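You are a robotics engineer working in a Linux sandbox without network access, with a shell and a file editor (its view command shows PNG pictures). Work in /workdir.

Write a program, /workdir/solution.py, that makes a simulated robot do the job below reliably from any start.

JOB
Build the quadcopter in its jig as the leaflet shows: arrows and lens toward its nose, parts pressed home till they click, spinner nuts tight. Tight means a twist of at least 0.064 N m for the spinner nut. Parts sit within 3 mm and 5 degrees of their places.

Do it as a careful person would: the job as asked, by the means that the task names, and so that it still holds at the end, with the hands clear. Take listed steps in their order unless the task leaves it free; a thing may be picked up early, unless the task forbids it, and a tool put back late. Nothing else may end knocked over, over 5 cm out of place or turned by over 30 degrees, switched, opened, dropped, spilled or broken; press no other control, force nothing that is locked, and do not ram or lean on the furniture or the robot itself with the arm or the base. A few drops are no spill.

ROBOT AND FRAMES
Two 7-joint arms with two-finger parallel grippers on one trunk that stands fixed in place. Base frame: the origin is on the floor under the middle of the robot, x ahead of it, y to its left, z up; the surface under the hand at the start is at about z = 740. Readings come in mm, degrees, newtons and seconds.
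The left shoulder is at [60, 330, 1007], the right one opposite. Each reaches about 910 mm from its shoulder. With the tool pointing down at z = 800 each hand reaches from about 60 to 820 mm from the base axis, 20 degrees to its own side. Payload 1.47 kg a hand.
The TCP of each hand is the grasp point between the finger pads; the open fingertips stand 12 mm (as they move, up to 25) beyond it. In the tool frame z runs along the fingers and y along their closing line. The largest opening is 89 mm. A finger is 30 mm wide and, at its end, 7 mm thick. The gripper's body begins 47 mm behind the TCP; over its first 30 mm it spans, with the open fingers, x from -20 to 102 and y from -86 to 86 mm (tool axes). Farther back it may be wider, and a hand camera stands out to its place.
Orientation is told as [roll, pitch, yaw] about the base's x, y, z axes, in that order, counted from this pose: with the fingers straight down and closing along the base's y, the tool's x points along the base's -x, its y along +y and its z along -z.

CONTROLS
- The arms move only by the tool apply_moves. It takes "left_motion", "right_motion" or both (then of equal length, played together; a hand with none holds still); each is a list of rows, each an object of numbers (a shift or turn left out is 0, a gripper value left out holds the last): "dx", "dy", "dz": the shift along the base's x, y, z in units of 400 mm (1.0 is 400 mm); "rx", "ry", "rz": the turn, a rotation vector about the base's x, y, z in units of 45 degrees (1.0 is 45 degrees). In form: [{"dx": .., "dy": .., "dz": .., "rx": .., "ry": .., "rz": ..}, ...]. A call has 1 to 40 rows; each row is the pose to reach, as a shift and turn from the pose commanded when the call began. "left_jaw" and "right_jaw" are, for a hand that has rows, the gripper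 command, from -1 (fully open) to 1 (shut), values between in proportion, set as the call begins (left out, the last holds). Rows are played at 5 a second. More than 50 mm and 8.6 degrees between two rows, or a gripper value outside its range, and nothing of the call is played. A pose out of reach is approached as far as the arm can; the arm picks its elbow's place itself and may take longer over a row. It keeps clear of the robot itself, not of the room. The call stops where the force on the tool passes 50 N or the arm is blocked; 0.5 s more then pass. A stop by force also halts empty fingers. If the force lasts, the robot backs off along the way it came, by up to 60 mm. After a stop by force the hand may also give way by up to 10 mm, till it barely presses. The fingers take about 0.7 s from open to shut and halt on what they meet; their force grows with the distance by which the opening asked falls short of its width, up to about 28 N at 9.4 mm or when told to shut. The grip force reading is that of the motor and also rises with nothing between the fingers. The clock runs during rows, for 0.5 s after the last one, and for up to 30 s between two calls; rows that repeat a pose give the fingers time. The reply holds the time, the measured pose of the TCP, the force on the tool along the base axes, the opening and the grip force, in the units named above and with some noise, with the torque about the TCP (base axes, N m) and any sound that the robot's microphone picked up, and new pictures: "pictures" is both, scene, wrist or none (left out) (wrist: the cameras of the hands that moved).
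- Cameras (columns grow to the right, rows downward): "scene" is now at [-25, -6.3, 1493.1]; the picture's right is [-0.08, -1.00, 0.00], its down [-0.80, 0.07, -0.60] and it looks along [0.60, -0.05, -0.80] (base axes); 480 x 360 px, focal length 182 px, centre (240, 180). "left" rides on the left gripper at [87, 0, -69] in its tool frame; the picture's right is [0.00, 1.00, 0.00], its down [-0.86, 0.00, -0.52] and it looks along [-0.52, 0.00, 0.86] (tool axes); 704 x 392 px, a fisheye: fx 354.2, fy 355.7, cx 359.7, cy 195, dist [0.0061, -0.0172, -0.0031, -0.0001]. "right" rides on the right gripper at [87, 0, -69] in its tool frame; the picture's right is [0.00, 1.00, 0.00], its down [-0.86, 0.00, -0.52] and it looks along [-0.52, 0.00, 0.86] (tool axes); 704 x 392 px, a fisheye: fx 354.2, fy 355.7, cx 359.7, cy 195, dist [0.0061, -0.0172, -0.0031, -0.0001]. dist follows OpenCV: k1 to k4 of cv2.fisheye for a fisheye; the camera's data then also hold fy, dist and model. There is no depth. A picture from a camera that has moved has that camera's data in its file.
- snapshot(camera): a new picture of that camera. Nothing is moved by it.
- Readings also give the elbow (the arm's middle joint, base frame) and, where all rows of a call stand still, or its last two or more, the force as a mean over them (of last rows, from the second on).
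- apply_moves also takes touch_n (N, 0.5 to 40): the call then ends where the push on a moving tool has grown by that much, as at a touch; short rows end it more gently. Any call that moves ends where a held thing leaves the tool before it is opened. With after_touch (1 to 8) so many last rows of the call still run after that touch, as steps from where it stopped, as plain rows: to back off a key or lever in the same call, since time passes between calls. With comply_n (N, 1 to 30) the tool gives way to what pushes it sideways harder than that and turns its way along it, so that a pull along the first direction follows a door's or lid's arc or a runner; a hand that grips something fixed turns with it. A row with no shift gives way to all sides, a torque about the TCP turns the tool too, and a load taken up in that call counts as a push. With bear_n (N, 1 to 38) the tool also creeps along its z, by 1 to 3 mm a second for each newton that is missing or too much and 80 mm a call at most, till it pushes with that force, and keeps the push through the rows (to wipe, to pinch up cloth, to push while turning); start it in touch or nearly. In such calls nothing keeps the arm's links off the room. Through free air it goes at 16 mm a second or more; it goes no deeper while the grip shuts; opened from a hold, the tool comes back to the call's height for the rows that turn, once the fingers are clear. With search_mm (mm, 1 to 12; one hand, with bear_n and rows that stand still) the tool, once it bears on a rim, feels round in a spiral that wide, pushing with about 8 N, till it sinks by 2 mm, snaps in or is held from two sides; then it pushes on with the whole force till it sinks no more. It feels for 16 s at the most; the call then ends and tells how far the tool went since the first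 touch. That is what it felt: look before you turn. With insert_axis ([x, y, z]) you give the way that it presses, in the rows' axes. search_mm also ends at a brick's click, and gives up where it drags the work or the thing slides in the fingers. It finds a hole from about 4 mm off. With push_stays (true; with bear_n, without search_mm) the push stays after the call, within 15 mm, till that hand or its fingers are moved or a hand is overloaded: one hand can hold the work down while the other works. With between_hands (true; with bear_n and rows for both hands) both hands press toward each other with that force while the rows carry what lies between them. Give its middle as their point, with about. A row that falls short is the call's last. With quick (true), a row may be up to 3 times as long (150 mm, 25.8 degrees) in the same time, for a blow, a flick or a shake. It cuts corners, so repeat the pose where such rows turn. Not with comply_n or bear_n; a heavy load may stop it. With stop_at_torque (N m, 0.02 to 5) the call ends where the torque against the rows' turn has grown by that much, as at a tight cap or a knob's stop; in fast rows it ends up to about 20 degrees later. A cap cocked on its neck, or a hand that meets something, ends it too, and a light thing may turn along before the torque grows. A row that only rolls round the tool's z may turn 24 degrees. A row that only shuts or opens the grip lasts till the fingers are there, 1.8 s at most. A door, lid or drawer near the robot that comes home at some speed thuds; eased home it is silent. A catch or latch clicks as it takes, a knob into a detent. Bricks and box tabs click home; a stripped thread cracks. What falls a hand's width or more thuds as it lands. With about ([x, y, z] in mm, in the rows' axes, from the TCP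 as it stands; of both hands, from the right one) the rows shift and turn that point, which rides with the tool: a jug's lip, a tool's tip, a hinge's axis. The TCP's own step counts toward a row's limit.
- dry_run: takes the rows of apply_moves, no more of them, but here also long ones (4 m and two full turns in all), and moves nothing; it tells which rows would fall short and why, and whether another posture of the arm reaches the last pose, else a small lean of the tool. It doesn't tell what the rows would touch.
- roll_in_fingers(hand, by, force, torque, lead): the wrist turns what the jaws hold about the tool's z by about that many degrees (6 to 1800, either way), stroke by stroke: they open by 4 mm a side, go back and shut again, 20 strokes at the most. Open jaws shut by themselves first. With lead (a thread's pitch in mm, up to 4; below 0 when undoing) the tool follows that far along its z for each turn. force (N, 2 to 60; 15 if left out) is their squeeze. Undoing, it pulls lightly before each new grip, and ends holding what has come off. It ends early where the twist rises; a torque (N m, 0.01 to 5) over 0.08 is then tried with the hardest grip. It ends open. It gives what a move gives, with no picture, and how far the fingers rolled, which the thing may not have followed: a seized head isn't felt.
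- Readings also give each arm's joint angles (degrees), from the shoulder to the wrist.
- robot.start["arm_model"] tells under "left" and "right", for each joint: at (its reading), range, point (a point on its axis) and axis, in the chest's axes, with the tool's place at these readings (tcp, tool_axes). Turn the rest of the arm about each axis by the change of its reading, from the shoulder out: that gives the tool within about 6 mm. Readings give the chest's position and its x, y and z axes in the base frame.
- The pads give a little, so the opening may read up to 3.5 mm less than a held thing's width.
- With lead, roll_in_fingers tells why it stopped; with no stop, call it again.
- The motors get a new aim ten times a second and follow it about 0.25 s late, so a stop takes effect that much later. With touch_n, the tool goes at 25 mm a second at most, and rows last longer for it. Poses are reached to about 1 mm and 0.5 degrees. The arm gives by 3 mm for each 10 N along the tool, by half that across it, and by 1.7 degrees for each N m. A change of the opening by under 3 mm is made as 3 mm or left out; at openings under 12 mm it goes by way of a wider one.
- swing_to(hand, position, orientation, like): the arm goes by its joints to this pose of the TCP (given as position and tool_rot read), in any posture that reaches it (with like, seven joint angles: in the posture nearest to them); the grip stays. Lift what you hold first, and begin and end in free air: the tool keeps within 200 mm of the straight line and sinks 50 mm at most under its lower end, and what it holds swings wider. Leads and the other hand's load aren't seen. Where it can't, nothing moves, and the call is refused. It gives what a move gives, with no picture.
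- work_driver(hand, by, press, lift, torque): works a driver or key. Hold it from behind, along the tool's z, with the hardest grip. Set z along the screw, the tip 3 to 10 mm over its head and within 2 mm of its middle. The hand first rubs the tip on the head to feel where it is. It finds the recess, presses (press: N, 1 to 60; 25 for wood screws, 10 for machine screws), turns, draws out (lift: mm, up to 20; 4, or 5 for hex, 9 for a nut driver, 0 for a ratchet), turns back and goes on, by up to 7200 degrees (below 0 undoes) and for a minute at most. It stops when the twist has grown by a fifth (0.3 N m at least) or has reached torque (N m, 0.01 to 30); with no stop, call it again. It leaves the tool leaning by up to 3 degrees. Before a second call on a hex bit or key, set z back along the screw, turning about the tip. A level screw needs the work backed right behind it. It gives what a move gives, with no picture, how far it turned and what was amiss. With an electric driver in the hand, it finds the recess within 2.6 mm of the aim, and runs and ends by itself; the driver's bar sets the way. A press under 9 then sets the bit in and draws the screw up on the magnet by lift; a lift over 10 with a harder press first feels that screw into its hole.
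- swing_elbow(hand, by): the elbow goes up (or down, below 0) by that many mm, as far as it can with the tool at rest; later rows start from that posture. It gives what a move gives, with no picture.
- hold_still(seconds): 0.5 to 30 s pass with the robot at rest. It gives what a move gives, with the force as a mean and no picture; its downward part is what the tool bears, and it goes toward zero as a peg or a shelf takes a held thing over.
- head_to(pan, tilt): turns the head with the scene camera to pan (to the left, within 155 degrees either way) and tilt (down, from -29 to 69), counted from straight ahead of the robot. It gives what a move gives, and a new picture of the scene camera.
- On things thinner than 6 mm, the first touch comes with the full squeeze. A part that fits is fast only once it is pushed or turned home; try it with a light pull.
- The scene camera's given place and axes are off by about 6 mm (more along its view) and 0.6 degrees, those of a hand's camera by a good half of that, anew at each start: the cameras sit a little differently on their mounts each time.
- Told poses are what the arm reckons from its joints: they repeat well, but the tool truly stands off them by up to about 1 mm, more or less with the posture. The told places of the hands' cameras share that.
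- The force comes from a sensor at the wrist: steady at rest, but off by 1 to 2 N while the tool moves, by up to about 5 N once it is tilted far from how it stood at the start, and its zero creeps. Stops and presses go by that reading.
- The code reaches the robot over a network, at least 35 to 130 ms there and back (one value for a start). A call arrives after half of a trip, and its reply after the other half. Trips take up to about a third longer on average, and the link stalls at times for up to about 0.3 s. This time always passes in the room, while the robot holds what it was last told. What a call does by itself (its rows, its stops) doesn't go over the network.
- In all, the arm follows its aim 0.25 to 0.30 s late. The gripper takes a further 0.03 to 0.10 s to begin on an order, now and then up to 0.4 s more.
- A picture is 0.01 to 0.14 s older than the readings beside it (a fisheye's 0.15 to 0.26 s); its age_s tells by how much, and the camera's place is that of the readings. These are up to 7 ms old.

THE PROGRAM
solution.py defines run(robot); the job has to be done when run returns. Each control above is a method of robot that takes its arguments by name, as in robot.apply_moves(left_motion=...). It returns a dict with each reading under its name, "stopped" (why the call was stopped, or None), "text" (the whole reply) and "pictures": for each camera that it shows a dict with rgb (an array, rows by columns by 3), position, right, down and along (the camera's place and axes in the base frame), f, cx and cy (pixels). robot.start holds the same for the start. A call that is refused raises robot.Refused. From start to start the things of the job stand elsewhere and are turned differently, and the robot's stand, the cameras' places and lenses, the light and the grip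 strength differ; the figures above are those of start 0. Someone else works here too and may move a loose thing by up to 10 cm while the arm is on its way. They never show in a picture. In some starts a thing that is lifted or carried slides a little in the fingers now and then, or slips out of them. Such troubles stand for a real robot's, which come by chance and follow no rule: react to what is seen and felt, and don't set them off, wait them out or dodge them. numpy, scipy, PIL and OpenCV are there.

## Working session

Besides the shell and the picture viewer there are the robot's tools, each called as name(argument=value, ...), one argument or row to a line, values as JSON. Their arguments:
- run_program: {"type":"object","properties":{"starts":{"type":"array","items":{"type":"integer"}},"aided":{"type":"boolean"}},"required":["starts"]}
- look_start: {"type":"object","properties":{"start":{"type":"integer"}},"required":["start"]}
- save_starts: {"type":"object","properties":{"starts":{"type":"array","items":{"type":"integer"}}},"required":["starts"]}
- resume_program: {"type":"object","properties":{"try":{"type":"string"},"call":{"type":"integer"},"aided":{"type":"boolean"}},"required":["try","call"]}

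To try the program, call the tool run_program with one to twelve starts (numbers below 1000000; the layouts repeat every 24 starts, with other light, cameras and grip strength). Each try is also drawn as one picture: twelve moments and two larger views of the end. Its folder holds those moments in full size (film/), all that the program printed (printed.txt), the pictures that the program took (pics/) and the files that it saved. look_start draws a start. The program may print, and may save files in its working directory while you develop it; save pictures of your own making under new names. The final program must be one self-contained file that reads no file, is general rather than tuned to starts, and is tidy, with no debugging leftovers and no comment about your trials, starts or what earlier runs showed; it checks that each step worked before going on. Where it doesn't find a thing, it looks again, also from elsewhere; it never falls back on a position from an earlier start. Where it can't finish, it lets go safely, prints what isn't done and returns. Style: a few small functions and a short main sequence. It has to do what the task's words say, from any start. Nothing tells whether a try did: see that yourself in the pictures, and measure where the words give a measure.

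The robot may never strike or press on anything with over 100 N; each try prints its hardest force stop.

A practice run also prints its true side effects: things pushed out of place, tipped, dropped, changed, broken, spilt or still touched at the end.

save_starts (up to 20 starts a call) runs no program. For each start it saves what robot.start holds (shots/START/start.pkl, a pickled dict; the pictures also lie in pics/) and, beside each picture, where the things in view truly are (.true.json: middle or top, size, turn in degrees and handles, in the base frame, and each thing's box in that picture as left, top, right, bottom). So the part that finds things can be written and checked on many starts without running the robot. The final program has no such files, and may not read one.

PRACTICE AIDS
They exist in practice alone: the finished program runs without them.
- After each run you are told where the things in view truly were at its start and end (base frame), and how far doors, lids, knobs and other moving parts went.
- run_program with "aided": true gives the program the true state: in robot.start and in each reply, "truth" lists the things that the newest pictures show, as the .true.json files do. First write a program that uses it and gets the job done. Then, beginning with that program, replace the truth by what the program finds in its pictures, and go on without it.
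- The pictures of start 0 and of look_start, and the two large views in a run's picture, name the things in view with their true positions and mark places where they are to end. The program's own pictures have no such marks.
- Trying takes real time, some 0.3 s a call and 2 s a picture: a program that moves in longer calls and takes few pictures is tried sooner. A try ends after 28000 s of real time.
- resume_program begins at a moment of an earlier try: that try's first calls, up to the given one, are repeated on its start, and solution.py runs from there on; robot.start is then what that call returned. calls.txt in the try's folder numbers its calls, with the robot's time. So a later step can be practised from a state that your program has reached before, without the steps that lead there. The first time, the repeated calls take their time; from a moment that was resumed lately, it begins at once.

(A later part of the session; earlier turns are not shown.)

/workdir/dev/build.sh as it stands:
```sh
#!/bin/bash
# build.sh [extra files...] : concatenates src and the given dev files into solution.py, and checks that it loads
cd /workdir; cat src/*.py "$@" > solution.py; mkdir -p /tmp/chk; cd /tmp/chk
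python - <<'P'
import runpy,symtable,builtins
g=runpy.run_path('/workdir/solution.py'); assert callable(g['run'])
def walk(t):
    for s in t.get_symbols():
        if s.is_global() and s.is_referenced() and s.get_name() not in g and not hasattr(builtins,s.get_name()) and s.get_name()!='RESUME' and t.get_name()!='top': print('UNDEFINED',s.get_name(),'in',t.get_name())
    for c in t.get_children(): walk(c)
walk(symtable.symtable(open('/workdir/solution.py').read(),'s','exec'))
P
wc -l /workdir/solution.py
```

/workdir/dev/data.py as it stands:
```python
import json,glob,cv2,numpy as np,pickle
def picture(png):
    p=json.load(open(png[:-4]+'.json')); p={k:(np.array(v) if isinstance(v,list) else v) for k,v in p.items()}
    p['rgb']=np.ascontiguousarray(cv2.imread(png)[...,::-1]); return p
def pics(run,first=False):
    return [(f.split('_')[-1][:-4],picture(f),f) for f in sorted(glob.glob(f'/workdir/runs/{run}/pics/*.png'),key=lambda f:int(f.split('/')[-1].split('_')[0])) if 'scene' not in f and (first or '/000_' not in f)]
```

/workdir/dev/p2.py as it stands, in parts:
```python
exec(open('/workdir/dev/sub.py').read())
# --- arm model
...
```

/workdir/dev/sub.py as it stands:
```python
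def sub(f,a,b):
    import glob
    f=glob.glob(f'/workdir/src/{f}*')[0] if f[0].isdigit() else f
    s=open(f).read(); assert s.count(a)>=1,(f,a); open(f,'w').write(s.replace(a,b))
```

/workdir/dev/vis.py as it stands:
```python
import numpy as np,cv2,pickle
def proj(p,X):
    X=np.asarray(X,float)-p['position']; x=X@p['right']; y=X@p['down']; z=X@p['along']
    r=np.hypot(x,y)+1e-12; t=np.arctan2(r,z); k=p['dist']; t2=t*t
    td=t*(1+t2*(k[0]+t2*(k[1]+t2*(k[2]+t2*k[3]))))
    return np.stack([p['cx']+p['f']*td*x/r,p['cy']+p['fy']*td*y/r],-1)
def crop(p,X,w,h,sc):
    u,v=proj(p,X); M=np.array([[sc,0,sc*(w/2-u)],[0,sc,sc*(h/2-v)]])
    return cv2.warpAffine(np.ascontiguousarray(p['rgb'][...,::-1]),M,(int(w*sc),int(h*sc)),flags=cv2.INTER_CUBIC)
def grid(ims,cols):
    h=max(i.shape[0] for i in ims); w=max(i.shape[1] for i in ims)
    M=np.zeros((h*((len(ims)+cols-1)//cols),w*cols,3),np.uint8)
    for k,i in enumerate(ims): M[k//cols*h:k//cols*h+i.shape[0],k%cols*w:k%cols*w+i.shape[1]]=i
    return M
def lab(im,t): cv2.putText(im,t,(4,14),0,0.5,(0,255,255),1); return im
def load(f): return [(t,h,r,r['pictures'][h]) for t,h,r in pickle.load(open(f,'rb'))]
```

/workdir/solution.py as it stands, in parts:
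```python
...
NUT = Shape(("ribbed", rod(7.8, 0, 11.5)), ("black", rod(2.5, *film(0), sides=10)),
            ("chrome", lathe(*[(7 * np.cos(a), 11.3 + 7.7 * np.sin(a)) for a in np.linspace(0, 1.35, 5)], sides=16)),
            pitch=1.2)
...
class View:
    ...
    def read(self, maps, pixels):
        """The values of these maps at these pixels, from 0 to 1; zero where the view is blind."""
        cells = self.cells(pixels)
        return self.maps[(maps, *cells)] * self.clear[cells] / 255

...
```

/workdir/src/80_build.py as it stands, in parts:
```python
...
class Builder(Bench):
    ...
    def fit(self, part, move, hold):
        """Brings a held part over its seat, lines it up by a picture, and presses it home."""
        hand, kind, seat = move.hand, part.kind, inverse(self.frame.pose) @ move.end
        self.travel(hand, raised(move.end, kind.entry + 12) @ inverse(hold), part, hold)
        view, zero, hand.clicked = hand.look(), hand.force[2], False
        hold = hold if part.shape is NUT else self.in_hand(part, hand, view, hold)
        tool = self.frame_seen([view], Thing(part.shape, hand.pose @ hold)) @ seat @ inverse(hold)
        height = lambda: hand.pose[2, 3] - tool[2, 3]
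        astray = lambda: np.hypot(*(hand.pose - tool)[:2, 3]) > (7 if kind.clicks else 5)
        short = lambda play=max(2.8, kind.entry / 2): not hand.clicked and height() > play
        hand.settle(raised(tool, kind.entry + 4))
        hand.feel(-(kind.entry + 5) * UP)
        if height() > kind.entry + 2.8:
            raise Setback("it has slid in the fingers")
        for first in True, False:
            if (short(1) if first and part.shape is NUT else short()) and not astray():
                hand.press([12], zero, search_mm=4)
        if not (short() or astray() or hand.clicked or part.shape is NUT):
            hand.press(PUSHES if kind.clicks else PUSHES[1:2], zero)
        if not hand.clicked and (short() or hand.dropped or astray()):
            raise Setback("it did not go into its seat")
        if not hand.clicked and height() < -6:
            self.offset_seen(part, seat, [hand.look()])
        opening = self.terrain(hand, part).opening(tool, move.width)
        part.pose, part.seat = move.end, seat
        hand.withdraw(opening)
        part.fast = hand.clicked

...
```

```bash
cd /workdir; for r in runs/058_*; do echo $r; grep -n "move \|set \|FLIP\|BACK\|PRINT\|sight\|Error\|END" $r/log.txt | cut -c1-170; grep -A100 "move set_down" $r/log.txt | grep examine | cut -c1-150; done
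```

```text
runs/058_start245
20:[265s c76]  move set_down puck@[ 505.9 -413.8  748. ] tilt0 right lean 25>65 w22 cost4.8 end [416. -25. 751.] tilt90 tip [-5.4  0.   7.7]
21:[284s c85]   sight [-0.2  0.4  0.   0.   0.  -1.9] 0.54 puck@[ 505.7 -413.4  748. ] tilt0 truth[ 506. -414.  748.] yaw90.0 tilt0
27:[311s c101]   set True puck@[407.5 -19.6 751. ] tilt90 0.74 rival 0.74 
29:[333s c113]  move set_down puck@[408.9 -20.2 751. ] tilt90 right lean 20>60 w22 cost3.9 end [389.   40.9 757.4] tilt170 tip [4.6 0.  1.2]
30:[341s c116]   sight [-0.2  0.1  0.  -0.  -0.  -0.2] 0.53 puck@[408.7 -20.  751. ] tilt90 truth[409. -21. 751.] yaw50.0 tilt90
36:[365s c129]   set True puck@[391.5  37.9 749.5] tilt170 0.53 rival 0.61 truth[389.  39. 748.] yaw-130.0 tilt180
38:[387s c141] FLIPPED
39:[387s c141]  move set_down puck@[389.   39.6 748. ] tilt180 right lean 40>36 w22 cost3.9 end [342.8 -37.4 754.5] tilt104 tip [3.8 0.  4.8]
40:[400s c146]   sight [ 0.4 -0.  -0.  -0.  -0.  -3. ] 0.74 puck@[389.5  39.6 747.9] tilt180 
46:[422s c157]   set True puck@[346.7 -38.7 751. ] tilt90 0.56 rival 0.56 
47:[422s c157]  move set_down puck@[346.7 -38.7 751. ] tilt90 right lean 50>26 w22 cost4.3 end [469.7 -58.1 742.7] tilt14 tip [-3.2  0.   4. ]
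48:[431s c163]   sight [ 1.  -0.2 -0.   0.   0.   0.3] 0.70 puck@[347.6 -38.9 751. ] tilt90 
54:[456s c178]   set True puck@[469.  -58.6 747.9] tilt0 0.57 rival 0.57 
55:[456s c178] BACK
56:[456s c178]  move set_down nut@[ 716.5 -508.8  747.8] tilt90 right lean 10>66 w16 cost3.9 end [391.1 -20.9 758.6] tilt166 tip [3.8 0.  1.6]
57:[463s c183]   sight [ 0.1 -0.2  0.   0.  -0.  -1.4] 0.75 nut@[ 716.4 -508.9  747.8] tilt90 truth[ 716. -510.  748.] yaw-114.0 tilt90
63:[491s c199]   set False nut@[389.3 -19.4 749.6] tilt166 -0.11 rival 0.67 truth[388. -19. 750.] yaw139.0 tilt180
65:[514s c211] FLIPPED
66:[514s c211]  move set_down nut@[387.6 -18.6 749.5] tilt180 left lean 30>60 w16 cost4.0 end [407.1  35.  747.8] tilt90 tip [ 6.9  0.  10. ]
67:[530s c217]   sight [ 0.2  0.2  0.  -0.   0.   4.1] 0.68 nut@[387.7 -18.3 749.5] tilt180 truth[388. -19. 750.] yaw139.0 tilt180
73:[555s c233]   set True nut@[411.8  41.5 747.8] tilt90 0.95 rival 1.00 truth[413.  42. 748.] yaw150.0 tilt87
74:[555s c233]  move set_down nut@[411.8  41.5 747.8] tilt90 right lean 10>66 w16 cost3.9 end [351.3  39.5 741.9] tilt14 tip [-3.9  0.  16.5]
75:[570s c240]   sight [-1.6  1.8 -0.   0.   0.  -1.7] 0.60 nut@[410.4  43.1 747.8] tilt90 truth[413.  42. 748.] yaw150.0 tilt87
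81:[595s c255]   set True nut@[350.8  38.4 749.5] tilt0 0.60 rival 0.61 truth[350.  38. 750.] yaw-79.0 tilt0
82:[595s c255] BACK
83:[604s c261] PRINT Not fitted: 4 x motor, 1 x speed controller, 1 x flight controller, 1 x receiver, 1 x camera, 1 x deck, 1 x puck, 1 x antenna, 1 x battery, 2 x pink 
84:[604s c261] END real 680 cpu 210 pics 50 MB 462
[333s c113]   examine True puck@[408.9 -20.2 751. ] tilt90 0.63 truth[409. -21. 751.] yaw50.0 tilt90
[387s c141]   examine True puck@[389.   39.6 748. ] tilt180 0.66 
[514s c211]   examine True nut@[387.6 -18.6 749.5] tilt180 0.84 truth[388. -19. 750.] yaw139.0 tilt180
runs/058_start250
23:[239s c76]  move set_down puck@[737.9 -66.1 748. ] tilt0 right lean 25>65 w22 cost4.8 end [362.6  42.7 751. ] tilt90 tip [-5.4  0.   7.7]
24:[252s c79]   sight [-0.  -0.  -0.   0.  -0.  -2.3] 0.51 puck@[737.9 -66.1 747.9] tilt0 truth[737. -67. 748.] yaw90.0 tilt0
30:[277s c92]   set True puck@[370.6  38.6 751. ] tilt90 0.76 rival 0.76 truth[370.  39. 751.] yaw70.0 tilt90
32:[296s c104]  move set_down puck@[371.1  38.6 751. ] tilt90 right lean 60>20 w22 cost4.8 end [348.6 -20.  757.4] tilt170 tip [ 3.3  0.  12.2]
33:[309s c109]   sight [-0.4 -0.1 -0.   0.   0.  -0.2] 0.58 puck@[370.7  38.4 751. ] tilt90 
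39:[335s c125]   set True puck@[355.3 -20.1 749.5] tilt170 0.54 rival 0.57 
41:[353s c136] FLIPPED
42:[353s c136]  move set_down puck@[352.8 -19.8 748. ] tilt180 left lean 40>36 w22 cost4.0 end [366.2  93.4 754.5] tilt104 tip [3.8 0.  4.8]
43:[368s c142]   sight [ 0.1 -0.  -0.   0.  -0.  -4.7] 0.75 puck@[352.9 -19.8 747.9] tilt180 
49:[391s c153]   set True puck@[368.1  91.5 751. ] tilt90 0.42 rival 0.44 truth[368.  92. 751.] yaw-30.0 tilt90
50:[391s c153]  move set_down puck@[368.1  91.5 751. ] tilt90 left lean 40>36 w22 cost4.1 end [428.2  19.4 742.7] tilt14 tip [0. 0. 8.]
51:[400s c159]   sight [-0.   0.1 -0.  -0.   0.  -0.2] 0.62 puck@[368.2  91.6 751. ] tilt90 
57:[422s c172]   set True puck@[431.   19.5 747.9] tilt0 0.58 rival 0.58 
58:[422s c172] BACK
59:[422s c172]  move set_down nut@[747.9 114.4 747.8] tilt90 left lean 14>10 w16 cost2.0 end [551.  285.7 747.8] tilt90 tip [1.1 0.  0.7]
60:[433s c178]   sight [-0.1 -0.1 -0.  -0.   0.  -0.3] 1.00 nut@[747.8 114.3 747.8] tilt90 truth[748. 114. 748.] yaw72.0 tilt90
66:[456s c189]   set True nut@[549.6 274.5 747.8] tilt90 0.95 rival 0.95 truth[549. 274. 748.] yaw170.0 tilt90
68:[482s c202]  move set_down nut@[549.4 274.6 747.8] tilt90 left lean 10>10 w19 cost1.5 end [371.   85.7 747.8] tilt90 tip [ 3.9 -0.7  9.5]
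69:[498s c209]   sight [-3.1  0.5  0.   0.  -0.   1.6] 0.58 nut@[546.6 275.1 747.8] tilt90 truth[549. 274. 748.] yaw170.0 tilt90
75:[520s c221]   set True nut@[370.3  75.4 747.8] tilt90 0.81 rival 0.82 truth[372.  75. 748.] yaw163.0 tilt87
77:[538s c231]  move set_down nut@[372.2  75.  747.8] tilt90 left lean 60>30 w16 cost6.1 end [350.   -0.  758.8] tilt180 tip [ 6.9  0.  10. ]
78:[551s c236]   sight [ 0.1  0.5 -0.   0.  -0.  -0.8] 0.92 nut@[372.2  75.5 747.8] tilt90 truth[372.  75. 748.] yaw163.0 tilt87
84:[575s c248]   set True nut@[352.   -1.  749.5] tilt180 0.61 rival 0.63 truth[351.  -1. 750.] yaw-40.0 tilt180
86:[597s c260] FLIPPED
87:[597s c260]  move set_down nut@[351.   -0.1 749.5] tilt180 left lean 30>60 w16 cost4.4 end [355.4 -58.  747.8] tilt90 tip [ 6.9  0.  10. ]
88:[614s c266]   sight [-0.3 -0.8 -0.   0.  -0.  -1.2] 0.64 nut@[350.7  -0.9 749.5] tilt180 truth[351.  -1. 750.] yaw-40.0 tilt180
94:[637s c280]   set True nut@[348.  -61.1 747.8] tilt90 1.02 rival 1.01 truth[346. -62. 748.] yaw-73.0 tilt87
95:[637s c280]  move set_down nut@[348.  -61.1 747.8] tilt90 left lean 60>16 w16 cost5.0 end [351.4  -0.  741.9] tilt14 tip [-6.9  0.   2. ]
96:[651s c287]   sight [-1.4 -2.2 -0.   0.  -0.  -6.9] 0.74 nut@[346.3 -62.2 747.8] tilt90 truth[346. -62. 748.] yaw-73.0 tilt87
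102:[677s c303]   set True nut@[352.1   0.6 749.5] tilt0 0.71 rival 0.72 truth[351.   1. 750.] yaw-118.0 tilt0
103:[677s c303] BACK
104:[684s c308] PRINT Not fitted: 4 x motor, 1 x speed controller, 1 x flight controller, 1 x receiver, 1 x camera, 1 x deck, 1 x puck, 1 x antenna, 1 x battery, 2 x pink
105:[684s c308] END real 788 cpu 232 pics 63 MB 455
[296s c104]   examine True puck@[371.1  38.6 751. ] tilt90 0.62 
[353s c136]   examine True puck@[352.8 -19.8 748. ] tilt180 0.61 
[482s c202]   examine True nut@[549.4 274.6 747.8] tilt90 0.71 truth[549. 274. 748.] yaw170.0 tilt90
[538s c231]   examine True nut@[372.2  75.  747.8] tilt90 0.95 truth[372.  75. 748.] yaw163.0 tilt87
[597s c260]   examine True nut@[351.   -0.1 749.5] tilt180 0.77 truth[351.  -1. 750.] yaw-40.0 tilt180
```

```bash
cd /workdir; cat > /tmp/e6.py <<'E'
exec(open('/workdir/dev/sub.py').read())
sub('80','''        short = lambda play=max(2.8, kind.entry / 2): not hand.clicked and height() > play
''','''        play = max(2.8, kind.entry / 2)
        short = lambda by=play: not hand.clicked and height() > by
''')
sub('80','''        for first in True, False:
            if (short(1) if first and part.shape is NUT else short()) and not astray():
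''','''        for by in 1 if part.shape is NUT else play, play:
            if short(by) and not astray():
''')
E
python /tmp/e6.py; awk 'length>120{print FILENAME": "FNR}' src/*.py; grep -n "def fit" -A32 src/80_build.py; dev/build.sh; cp solution.py /tmp/final_a.py
```

```text
101:    def fit(self, part, move, hold):
102-        """Brings a held part over its seat, lines it up by a picture, and presses it home."""
103-        hand, kind, seat = move.hand, part.kind, inverse(self.frame.pose) @ move.end
104-        self.travel(hand, raised(move.end, kind.entry + 12) @ inverse(hold), part, hold)
105-        view, zero, hand.clicked = hand.look(), hand.force[2], False
106-        hold = hold if part.shape is NUT else self.in_hand(part, hand, view, hold)
107-        tool = self.frame_seen([view], Thing(part.shape, hand.pose @ hold)) @ seat @ inverse(hold)
108-        height = lambda: hand.pose[2, 3] - tool[2, 3]
109-        astray = lambda: np.hypot(*(hand.pose - tool)[:2, 3]) > (7 if kind.clicks else 5)
110-        play = max(2.8, kind.entry / 2)
111-        short = lambda by=play: not hand.clicked and height() > by
112-        hand.settle(raised(tool, kind.entry + 4))
113-        hand.feel(-(kind.entry + 5) * UP)
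114-        if height() > kind.entry + 2.8:
115-            raise Setback("it has slid in the fingers")
116-        for by in 1 if part.shape is NUT else play, play:
117-            if short(by) and not astray():
118-                hand.press([12], zero, search_mm=4)
119-        if not (short() or astray() or hand.clicked or part.shape is NUT):
120-            hand.press(PUSHES if kind.clicks else PUSHES[1:2], zero)
121-        if not hand.clicked and (short() or hand.dropped or astray()):
122-            raise Setback("it did not go into its seat")
123-        if not hand.clicked and height() < -6:
124-            self.offset_seen(part, seat, [hand.look()])
125-        opening = self.terrain(hand, part).opening(tool, move.width)
126-        part.pose, part.seat = move.end, seat
127-        hand.withdraw(opening)
128-        part.fast = hand.clicked
129-
130-    def secure(self, part):
131-        """Sees to it that a part which is in its seat is fast there. One that isn't is to be taken anew."""
132-        try:
133-            if part.shape is NUT:
1912 /workdir/solution.py
```

run_program(
  starts=[269,271,276,281,285,290],
  aided=false,
)

```text
start 269: the program ran to its end; ended at 2249 s after 1228 calls; force stops 0; side effects: none; picture: runs/059_start269/film.png
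truly, at the start (base frame, mm): green propeller middle [529.0, -304.0, 750.0], turned -89.0 degrees; pink propeller middle [626.0, -288.0, 750.0], turned -90.0 degrees; green propeller middle [573.0, -296.0, 750.0], turned -81.0 degrees; pink propeller middle [702.0, -269.0, 750.0], turned -99.0 degrees; speed controller middle [742.0, -156.0, 744.0], turned 92.0 degrees; brushless motor middle [413.0, -108.0, 752.0], turned 70.0 degrees; spinner nut middle [668.0, -477.0, 748.0], turned 38.0 degrees; brushless motor middle [691.0, -374.0, 752.0], turned 9.0 degrees; spinner nut middle [500.0, -545.0, 748.0], turned 72.0 degrees; brushless motor middle [686.0, -578.0, 752.0], turned -119.0 degrees; spinner nut middle [785.0, -398.0, 748.0], turned 114.0 degrees; brushless motor middle [620.0, -479.0, 752.0], turned -49.0 degrees; spinner nut middle [716.0, -510.0, 748.0], turned -114.0 degrees; flight controller middle [898.0, 168.0, 744.0], turned 164.0 degrees; nose camera middle [685.0, 144.0, 750.0], turned 138.0 degrees; radio receiver middle [782.0, 179.0, 749.0], turned 39.0 degrees
truly, at the end (base frame, mm): green propeller middle [549.0, -6.0, 792.0], turned -140.0 degrees; pink propeller middle [549.0, -153.0, 792.0], turned 137.0 degrees; green propeller middle [680.0, -154.0, 792.0], turned -141.0 degrees; pink propeller middle [681.0, -7.0, 792.0], turned -42.0 degrees; speed controller middle [614.0, -80.0, 775.0], turned -90.0 degrees; brushless motor middle [549.0, -153.0, 786.0], turned 95.0 degrees; spinner nut middle [549.0, -153.0, 806.0], turned 96.0 degrees; spinner nut middle [549.0, -5.0, 806.0], turned 34.0 degrees; brushless motor middle [681.0, -6.0, 786.0], turned -9.0 degrees; brushless motor middle [549.0, -5.0, 786.0], turned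 106.0 degrees; flight controller middle [615.0, -80.0, 783.0], turned -90.0 degrees; nose camera middle [561.0, -80.0, 779.0], turned -90.0 degrees; top deck middle [626.0, -80.0, 799.0], turned -90.0 degrees; drone battery middle [609.0, -80.0, 809.0], turned -90.0 degrees; round cell middle [510.0, 325.0, 754.0], turned -90.0 degrees; button module middle [530.0, 252.0, 753.0], turned -90.0 degrees
Trying the motor again: it does not lie where it was expected.
Trying the deck again: it has slid in the fingers.
Trying the nut again: a move was refused: row 1 steps farther than a row can; nothing moved.
The quadcopter is built.

start 271: the program ran to its end; ended at 2253 s after 1212 calls; force stops 0; side effects: none; picture: runs/059_start271/film.png
truly, at the start (base frame, mm): green propeller middle [566.0, -102.0, 750.0], turned -111.0 degrees; pink propeller middle [745.0, -107.0, 750.0], turned -94.0 degrees; green propeller middle [665.0, -106.0, 750.0], turned -115.0 degrees; pink propeller middle [696.0, -75.0, 750.0], turned -79.0 degrees; speed controller middle [523.0, 147.0, 744.0], turned -114.0 degrees; brushless motor middle [748.0, -228.0, 752.0], turned -168.0 degrees; spinner nut middle [482.0, -228.0, 748.0], turned -88.0 degrees; brushless motor middle [592.0, -179.0, 752.0], turned 99.0 degrees; spinner nut middle [518.0, 32.0, 748.0], turned 24.0 degrees; brushless motor middle [594.0, -242.0, 752.0], turned -34.0 degrees; spinner nut middle [725.0, -348.0, 748.0], turned 8.0 degrees; brushless motor middle [673.0, -256.0, 752.0], turned -28.0 degrees; spinner nut middle [374.0, -79.0, 748.0], turned -120.0 degrees; flight controller middle [743.0, 282.0, 744.0], turned -16.0 degrees; nose camera middle [677.0, 362.0, 750.0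], turned 45.0 degrees; radio receiver middle [784.0, 116.0, 749.0], turned 77.0 degrees
truly, at the end (base frame, mm): green propeller middle [598.0, 194.0, 792.0], turned -138.0 degrees; pink propeller middle [730.0, 194.0, 792.0], turned -41.0 degrees; green propeller middle [730.0, 46.0, 792.0], turned 42.0 degrees; pink propeller middle [599.0, 46.0, 792.0], turned -41.0 degrees; brushless motor middle [731.0, 46.0, 786.0], turned -140.0 degrees; spinner nut middle [731.0, 46.0, 806.0], turned 49.0 degrees; brushless motor middle [599.0, 46.0, 786.0], turned -3.0 degrees; spinner nut middle [599.0, 46.0, 806.0], turned -127.0 degrees; brushless motor middle [599.0, 194.0, 786.0], turned 57.0 degrees; spinner nut middle [731.0, 194.0, 806.0], turned 57.0 degrees; brushless motor middle [731.0, 194.0, 786.0], turned 62.0 degrees; spinner nut middle [599.0, 194.0, 806.0], turned -61.0 degrees; nose camera middle [611.0, 120.0, 779.0], turned -90.0 degrees; top deck middle [676.0, 120.0, 799.0], turned -90.0 degrees; drone battery middle [659.0, 120.0, 809.0], turned -90.0 degrees; navigation puck middle [707.0, 120.0, 806.0], turned -139.0 degrees
Trying the motor again: it does not lie where it was expected.
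The quadcopter is built.

start 276: the program ran to its end; ended at 2215 s after 1170 calls; force stops 0; side effects: none; picture: runs/059_start276/film.png
truly, at the start (base frame, mm): green propeller middle [525.0, -68.0, 750.0], turned -90.0 degrees; pink propeller middle [598.0, -99.0, 750.0], turned -94.0 degrees; green propeller middle [560.0, -85.0, 760.0], turned -88.0 degrees; pink propeller middle [670.0, -76.0, 750.0], turned -76.0 degrees; speed controller middle [731.0, 215.0, 744.0], turned -129.0 degrees; brushless motor middle [647.0, -318.0, 752.0], turned -158.0 degrees; spinner nut middle [735.0, 32.0, 748.0], turned 46.0 degrees; brushless motor middle [709.0, -214.0, 752.0], turned 138.0 degrees; spinner nut middle [778.0, -156.0, 748.0], turned -176.0 degrees; brushless motor middle [621.0, -215.0, 752.0], turned -38.0 degrees; spinner nut middle [468.0, -328.0, 748.0], turned 123.0 degrees; brushless motor middle [765.0, -283.0, 752.0], turned 94.0 degrees; spinner nut middle [343.0, -202.0, 748.0], turned 74.0 degrees; flight controller middle [412.0, 118.0, 744.0], turned -38.0 degrees; nose camera middle [693.0, 437.0, 750.0], turned 60.0 degrees; radio receiver middle [474.0, 85.0, 749.0], turned -162.0 degrees
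truly, at the end (base frame, mm): green propeller middle [548.0, 195.0, 792.0], turned 40.0 degrees; pink propeller middle [549.0, 47.0, 792.0], turned -44.0 degrees; green propeller middle [680.0, 47.0, 792.0], turned 33.0 degrees; pink propeller middle [680.0, 194.0, 792.0], turned -41.0 degrees; brushless motor middle [549.0, 194.0, 786.0], turned 62.0 degrees; spinner nut middle [549.0, 194.0, 806.0], turned -38.0 degrees; brushless motor middle [681.0, 46.0, 786.0], turned 62.0 degrees; spinner nut middle [681.0, 46.0, 806.0], turned 52.0 degrees; brushless motor middle [549.0, 46.0, 786.0], turned 168.0 degrees; spinner nut middle [681.0, 194.0, 806.0], turned 91.0 degrees; brushless motor middle [681.0, 194.0, 786.0], turned 81.0 degrees; spinner nut middle [549.0, 46.0, 806.0], turned -143.0 degrees; nose camera middle [561.0, 120.0, 779.0], turned -90.0 degrees; top deck middle [626.0, 120.0, 799.0], turned -90.0 degrees; drone battery middle [609.0, 120.0, 809.0], turned -90.0 degrees; navigation puck middle [657.0, 120.0, 806.0], turned 23.0 degrees
Trying the motor again: it has slid in the fingers.
Trying the pink propeller again: it slipped out of the fingers.
Trying the pink propeller again: it slipped out of the fingers.
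Trying the nut again: it does not lie where it was expected.
Trying the nut again: it has shifted.
The quadcopter is built.

start 281: the program ran to its end; ended at 2558 s after 1321 calls; force stops 0; side effects: none; picture: runs/059_start281/film.png
truly, at the start (base frame, mm): green propeller middle [568.0, -255.0, 750.0], turned -131.0 degrees; pink propeller middle [648.0, -237.0, 750.0], turned -98.0 degrees; green propeller middle [610.0, -235.0, 760.0], turned -88.0 degrees; pink propeller middle [691.0, -220.0, 750.0], turned -83.0 degrees; speed controller middle [789.0, 171.0, 744.0], turned 138.0 degrees; brushless motor middle [455.0, -77.0, 752.0], turned 63.0 degrees; spinner nut middle [576.0, -429.0, 748.0], turned -111.0 degrees; brushless motor middle [527.0, -402.0, 752.0], turned -84.0 degrees; spinner nut middle [546.0, -163.0, 748.0], turned 82.0 degrees; brushless motor middle [679.0, -326.0, 752.0], turned 121.0 degrees; spinner nut middle [417.0, -184.0, 748.0], turned 38.0 degrees; brushless motor middle [472.0, -155.0, 752.0], turned -65.0 degrees; spinner nut middle [588.0, -345.0, 748.0], turned 170.0 degrees; flight controller middle [806.0, -10.0, 744.0], turned 167.0 degrees; nose camera middle [722.0, 157.0, 750.0], turned -58.0 degrees; radio receiver middle [695.0, 240.0, 749.0], turned -79.0 degrees
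truly, at the end (base frame, mm): green propeller middle [599.0, 44.0, 792.0], turned 41.0 degrees; pink propeller middle [599.0, -104.0, 792.0], turned 140.0 degrees; green propeller middle [731.0, -104.0, 792.0], turned -139.0 degrees; pink propeller middle [730.0, 44.0, 792.0], turned -42.0 degrees; speed controller middle [665.0, -30.0, 775.0], turned -90.0 degrees; brushless motor middle [599.0, -104.0, 786.0], turned 88.0 degrees; spinner nut middle [731.0, 44.0, 806.0], turned 46.0 degrees; brushless motor middle [731.0, 44.0, 786.0], turned -134.0 degrees; spinner nut middle [599.0, -104.0, 806.0], turned 27.0 degrees; brushless motor middle [731.0, -104.0, 786.0], turned 155.0 degrees; spinner nut middle [599.0, 44.0, 806.0], turned 23.0 degrees; brushless motor middle [599.0, 44.0, 786.0], turned -119.0 degrees; spinner nut middle [731.0, -104.0, 806.0], turned 10.0 degrees; nose camera middle [611.0, -30.0, 779.0], turned -90.0 degrees; top deck middle [676.0, -30.0, 799.0], turned -90.0 degrees; drone battery middle [659.0, -30.0, 809.0], turned -90.0 degrees
Trying the motor again: it has shifted.
Trying the antenna again: it slipped out of the fingers.
Trying the green propeller again: it has shifted.
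Trying the green propeller again: it slipped out of the fingers.
The quadcopter is built.

start 285: the program ran to its end; ended at 2148 s after 1118 calls; force stops 0; side effects: none; picture: runs/059_start285/film.png
truly, at the start (base frame, mm): green propeller middle [528.0, -77.0, 750.0], turned -89.0 degrees; pink propeller middle [600.0, -106.0, 750.0], turned -58.0 degrees; green propeller middle [560.0, -85.0, 760.0], turned -88.0 degrees; pink propeller middle [643.0, -91.0, 750.0], turned -78.0 degrees; speed controller middle [718.0, 370.0, 744.0], turned 81.0 degrees; brushless motor middle [744.0, -177.0, 752.0], turned 93.0 degrees; spinner nut middle [433.0, -205.0, 748.0], turned -31.0 degrees; brushless motor middle [679.0, -175.0, 752.0], turned 130.0 degrees; spinner nut middle [441.0, 121.0, 748.0], turned 126.0 degrees; brushless motor middle [513.0, -182.0, 752.0], turned -26.0 degrees; spinner nut middle [863.0, -104.0, 748.0], turned 74.0 degrees; brushless motor middle [573.0, -225.0, 752.0], turned 161.0 degrees; spinner nut middle [475.0, -248.0, 748.0], turned 93.0 degrees; flight controller middle [457.0, 193.0, 744.0], turned 80.0 degrees; nose camera middle [578.0, 398.0, 750.0], turned -166.0 degrees; radio receiver middle [774.0, 396.0, 749.0], turned 90.0 degrees
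truly, at the end (base frame, mm): green propeller middle [548.0, 194.0, 792.0], turned 41.0 degrees; pink propeller middle [548.0, 46.0, 792.0], turned -41.0 degrees; green propeller middle [680.0, 46.0, 792.0], turned 41.0 degrees; pink propeller middle [680.0, 194.0, 792.0], turned -43.0 degrees; brushless motor middle [681.0, 194.0, 786.0], turned -26.0 degrees; spinner nut middle [549.0, 194.0, 806.0], turned 99.0 degrees; brushless motor middle [681.0, 46.0, 786.0], turned 128.0 degrees; spinner nut middle [549.0, 46.0, 806.0], turned 140.0 degrees; brushless motor middle [549.0, 46.0, 786.0], turned -44.0 degrees; spinner nut middle [681.0, 46.0, 806.0], turned -136.0 degrees; brushless motor middle [549.0, 194.0, 786.0], turned 83.0 degrees; spinner nut middle [681.0, 194.0, 806.0], turned 95.0 degrees; nose camera middle [561.0, 120.0, 779.0], turned -90.0 degrees; top deck middle [626.0, 120.0, 799.0], turned -90.0 degrees; drone battery middle [609.0, 120.0, 809.0], turned 90.0 degrees; navigation puck middle [657.0, 120.0, 806.0], turned -6.0 degrees
The quadcopter is built.

start 290: the program ran to its end; ended at 2240 s after 1146 calls; force stops 0; side effects: none; picture: runs/059_start290/film.png
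truly, at the start (base frame, mm): green propeller middle [579.0, -292.0, 750.0], turned -120.0 degrees; pink propeller middle [647.0, -291.0, 750.0], turned -93.0 degrees; green propeller middle [610.0, -285.0, 760.0], turned -88.0 degrees; pink propeller middle [729.0, -297.0, 750.0], turned -96.0 degrees; speed controller middle [508.0, -59.0, 744.0], turned 128.0 degrees; brushless motor middle [403.0, -262.0, 752.0], turned 92.0 degrees; spinner nut middle [540.0, -372.0, 748.0], turned 32.0 degrees; brushless motor middle [536.0, -139.0, 752.0], turned -83.0 degrees; spinner nut middle [718.0, -450.0, 748.0], turned 125.0 degrees; brushless motor middle [751.0, -390.0, 752.0], turned -68.0 degrees; spinner nut middle [883.0, -413.0, 748.0], turned 178.0 degrees; brushless motor middle [803.0, -516.0, 752.0], turned -144.0 degrees; spinner nut middle [812.0, -365.0, 748.0], turned -20.0 degrees; flight controller middle [650.0, 179.0, 744.0], turned 118.0 degrees; nose camera middle [749.0, 55.0, 750.0], turned 148.0 degrees; radio receiver middle [544.0, 211.0, 749.0], turned 28.0 degrees
truly, at the end (base frame, mm): green propeller middle [599.0, -6.0, 792.0], turned -140.0 degrees; pink propeller middle [599.0, -153.0, 792.0], turned -42.0 degrees; green propeller middle [730.0, -154.0, 792.0], turned -138.0 degrees; pink propeller middle [730.0, -6.0, 792.0], turned 138.0 degrees; brushless motor middle [599.0, -6.0, 786.0], turned 70.0 degrees; spinner nut middle [599.0, -154.0, 806.0], turned 71.0 degrees; brushless motor middle [599.0, -154.0, 786.0], turned 88.0 degrees; spinner nut middle [599.0, -6.0, 806.0], turned 0.0 degrees; brushless motor middle [731.0, -154.0, 786.0], turned -173.0 degrees; spinner nut middle [731.0, -6.0, 806.0], turned 1.0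 degrees; brushless motor middle [731.0, -6.0, 786.0], turned 57.0 degrees; spinner nut middle [731.0, -154.0, 806.0], turned -59.0 degrees; nose camera middle [611.0, -80.0, 779.0], turned -90.0 degrees; top deck middle [676.0, -80.0, 799.0], turned -91.0 degrees; drone battery middle [659.0, -80.0, 809.0], turned 89.0 degrees; navigation puck middle [707.0, -80.0, 806.0], turned -107.0 degrees
The quadcopter is built.
```

View /workdir/runs/059_start269/film.png

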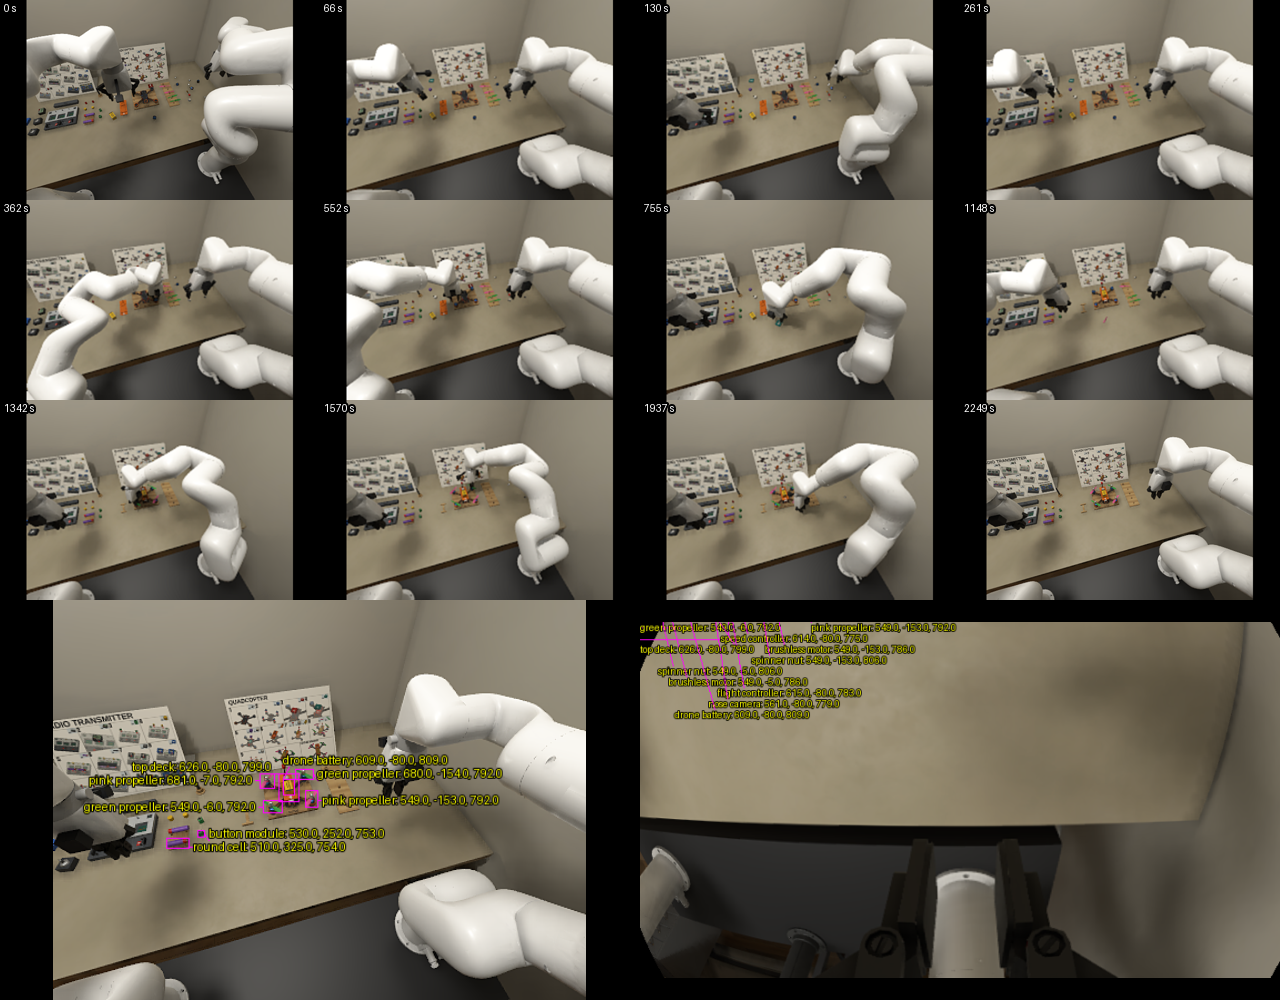

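```bash
cd /workdir; sed -n 60,226p src/30_arm.py; grep -n -i "refus" runs/059_start269/calls.txt | head; ls runs/059_start269/film
```

```text
    elbow = shift(*SHOULDERS[side]) @ turn(z=pan) @ turn(y=first) @ shift(UPPER_ARM[0], 0, UPPER_ARM[1])
    forearm = elbow @ turn(y=bend) @ shift(-FOREARM[0], 0, FOREARM[1]) @ turn(z=swivel)
    return forearm @ turn(y=wrist) @ shift(-WRIST[0], 0, WRIST[1]) @ turn(z=roll + 180)


def facing(side, point, tilt, roll):
    """The tool pose at a point that leans this far away from the shoulder and is rolled this far."""
    return shift(*point) @ turn(z=heading(point - SHOULDERS[side])) @ turn(y=-tilt) @ turn(z=roll) @ OUTWARD


def steps(a, b, pace):
    """Poses on the straight way from a to b, a row apart."""
    way, spin = b[:3, 3] - a[:3, 3], turn_between(a, b)
    n = int(max(distance(a, b) / pace, twist(a, b) / 8)) + 1
    return [shift(*a[:3, 3] + way * k / n) @ turn(*spin * k / n) @ shift(*-a[:3, 3]) @ a for k in range(1, n + 1)]


def fingertips(opening):
    """How far the fingertips stand beyond the TCP at this opening."""
    return np.sqrt(55 ** 2 - ((opening - 18) / 2) ** 2) - 29.7


def camera_pose(picture):
    pose, axes = shift(*picture["position"]), np.column_stack([picture[axis] for axis in ("right", "down", "along")])
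    pose[:3, :3] = Rotation.from_matrix(axes).as_matrix()
    return pose


def gripper_boxes(opening, shut=None):
    """Spans in tool axes of the boxes that hold the fingers, as they shut to a width, their links, body and camera."""
    shut = opening if shut is None else shut
    tip, inner, pad = max(fingertips(opening), fingertips(shut)), shut / 2, opening / 2
    finger = [(15.3, inner, pad + 7, tip - 17, tip), (15.3, inner, pad + 12.5, tip - 62, tip - 17),
              (16, min(inner + 5, 15), pad + 31, -50, tip - 42), (8, 30, 0.73 * pad + 54, -68, -30)]
    pair = [((-x, x), sorted((side * y0, side * y1)), (z0, z1)) for x, y0, y1, z0, z1 in finger for side in (1, -1)]
    return pair + [((-30, 30), (-54, 54), (-80, -44)), ((-38, 38), (-54, 54), (-260, -80)),
                   ((-57, 0), (-25, 25), (-120, -80)), ((30, 109), (-18, 18), (-125, -60))]


class Hand:
    """One arm with its gripper and camera."""

    def __init__(self, robot, side):
        self.robot, self.side = robot, side
        self.aim = self.mount = self.offset = LEVEL
        self.cast, self.load, self.clicked = None, None, False
        self.note(robot.start)
        self.lens = inverse(self.pose) @ camera_pose(robot.start["pictures"][side])
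        self.home = shift(*SHOULDERS[side]) @ shift(290) @ OUTWARD

    def note(self, reply):
        read = lambda name: np.array(reply[f"{self.side}_{name}"])
        self.pose = self.offset @ pose_of(read("position"), read("tool_rot"))
        self.opening, self.force, self.twist = float(read("grip_width")), read("ft_force"), read("moment")[2]
        self.reply, self.stopped = reply, reply["stopped"]
        for sound in re.findall("snap|click|pop", str(reply.get("heard"))):
            self.clicked = sound != "pop"
        if self.stopped or distance(self.pose, self.aim) > 3 or twist(self.pose, self.aim) > 2:
            self.aim = self.pose

    @property
    def holding(self):
        return self.load is not None and self.opening > max(self.load - 3.5, 0.3)

    @property
    def dropped(self):
        return self.load is not None and not self.holding

    def insist(self):
        if self.dropped:
            raise Setback("it slipped out of the fingers")
        if self.stopped:
            raise Setback(f"the {self.side} arm was stopped: {self.stopped}")

    def play(self, poses, opening=None, **options):
        """One call of apply_moves through these poses."""
        rows = [np.r_[(pose[:3, 3] - self.aim[:3, 3]) / 400, turn_between(self.aim, pose) / 45] for pose in poses]
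        options[self.side + "_motion"] = [dict(zip(("dx", "dy", "dz", "rx", "ry", "rz"), row.tolist())) for row in rows]
        if opening is not None:
            options[self.side + "_jaw"] = float(np.clip(1 - 2 * opening / FULL_OPENING, -1, 1))
        try:
            reply = self.robot.apply_moves(**options)
        except self.robot.Refused as refusal:
            raise Setback(f"a move was refused: {refusal}") from refusal
        self.aim = poses[-1]
        self.note(reply)

    def move(self, *goals, pace=40, rest=0, **options):
        """Moves through free air, by straight ways between the goals."""
        poses = [pose for a, b in zip((self.aim, *goals), goals) for pose in steps(a, b, pace)] + [goals[-1]] * rest
        for first in range(0, len(poses), 40):
            self.play(poses[first:first + 40], **options)
            self.insist()

    def swing(self, goal, angles=None):
        """Goes to the goal by the joints, into the posture with the elbow straight up."""
        angles = joint_angles(self.side, goal)[0] if angles is None else angles
        try:
            reply = self.robot.swing_to(hand=self.side, position=(goal - self.offset)[:3, 3].tolist(),
                                        orientation=orientation_of(goal).tolist(), like=angles.tolist())
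        except self.robot.Refused:
            return self.move(goal)
        self.aim = goal
        self.note(reply)
        self.insist()

    def settle(self, goal):
        """Comes to rest at the goal, as exactly as the readings allow."""
        self.move(goal, pace=15, rest=2)
        for share in 0.9, 0.6, 0.5:
            miss = goal[:3, 3] - self.pose[:3, 3]
            if np.linalg.norm(miss) < 0.35:
                return
            self.move(shift(*share * miss) @ self.aim, rest=1)
        if distance(goal, self.pose) > 2.8:
            raise Setback(f"the {self.side} arm falls short of its aim")

    def grip(self, opening):
        self.load = None
        self.play([self.aim] * 3, opening=opening)

    def close_on(self, least, most):
        """Shuts the fingers, and tells whether they hold something of about this width that gives way to them."""
        idle = self.force
        self.play([self.aim] * 5, opening=0)
        self.load = max(least, self.opening)
        return self.holding and self.opening < most + 2 and np.hypot(*(self.force - idle)[:2]) < 11

    def withdraw(self, opening=None):
        """Opens the fingers this far, and draws them back along their length."""
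        if opening:
            self.grip(opening)
        self.move(self.aim @ shift(z=-STANDOFF), pace=15)

    def feel(self, way, force=4, pace=2):
        """Moves this way until the tool touches something, and tells whether it did."""
        self.play(steps(self.aim, shift(*way) @ self.aim, max(pace, np.linalg.norm(way) / 39)), touch_n=force)
        return bool(self.stopped)

    def bear(self, force, **options):
        self.play([self.aim] * 8, insert_axis=[0, 0, -1], bear_n=max(1, force), **options)

    def press(self, forces, zero, **options):
        """Bears straight down, harder and harder until something clicks. Zero is the idle reading of the force."""
        for force in forces:
            if not self.clicked and not self.dropped:
                self.bear(force + zero, **options or dict(comply_n=2))
        # It eases off by degrees, as a sudden release would jerk the part out of its catch.
        for _ in range(4):
            if not self.dropped:
                self.bear(0.45 * (self.force[2] - zero) + zero, comply_n=1)
            if self.force[2] - zero < 3:
                break
        self.aim = self.pose

    def wring(self, end, opening, calls):
        """Turns what lies between the fingers a quarter turn clockwise, in so many calls; returns the most twist."""
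        rows = [end @ turn(z=a) for a in np.linspace(-90, 0, 9)]
        self.play(steps(self.aim, end, 15) + rows[::-2], opening=opening)
        idle, twists = self.twist, []
        for poses in np.array_split([rows[0]] * 3 + rows[1:], calls):
            self.play(poses, opening=0)
            self.insist()
            twists.append(self.twist - idle)
        return max(twists)

    def picture(self):
00_0s.png
01_66s.png
02_130s.png
03_261s.png
04_362s.png
05_552s.png
06_755s.png
07_1148s.png
08_1342s.png
09_1570s.png
10_1937s.png
11_2249s.png
```

```bash
cd /workdir; cat > dev/ends.py <<'E'
exec(open('/workdir/dev/env.py').read())
ims=[]
for r in sorted(glob.glob(f'runs/{sys.argv[1]}_*')):
    F=sorted(glob.glob(r+'/pics/*.png'),key=lambda f:int(os.path.basename(f).split('_')[0]))
    im=cv2.imread(F[-1]); im=np.clip(im.astype('f')*max(1,215/np.percentile(im,99)),0,255).astype('u1')
    ims.append(lab(im,r[5:]+' '+os.path.basename(F[-1])))
cv2.imwrite('/tmp/a.png',grid(ims,2))
E
python dev/ends.py 059
```

```text
(no output)
```

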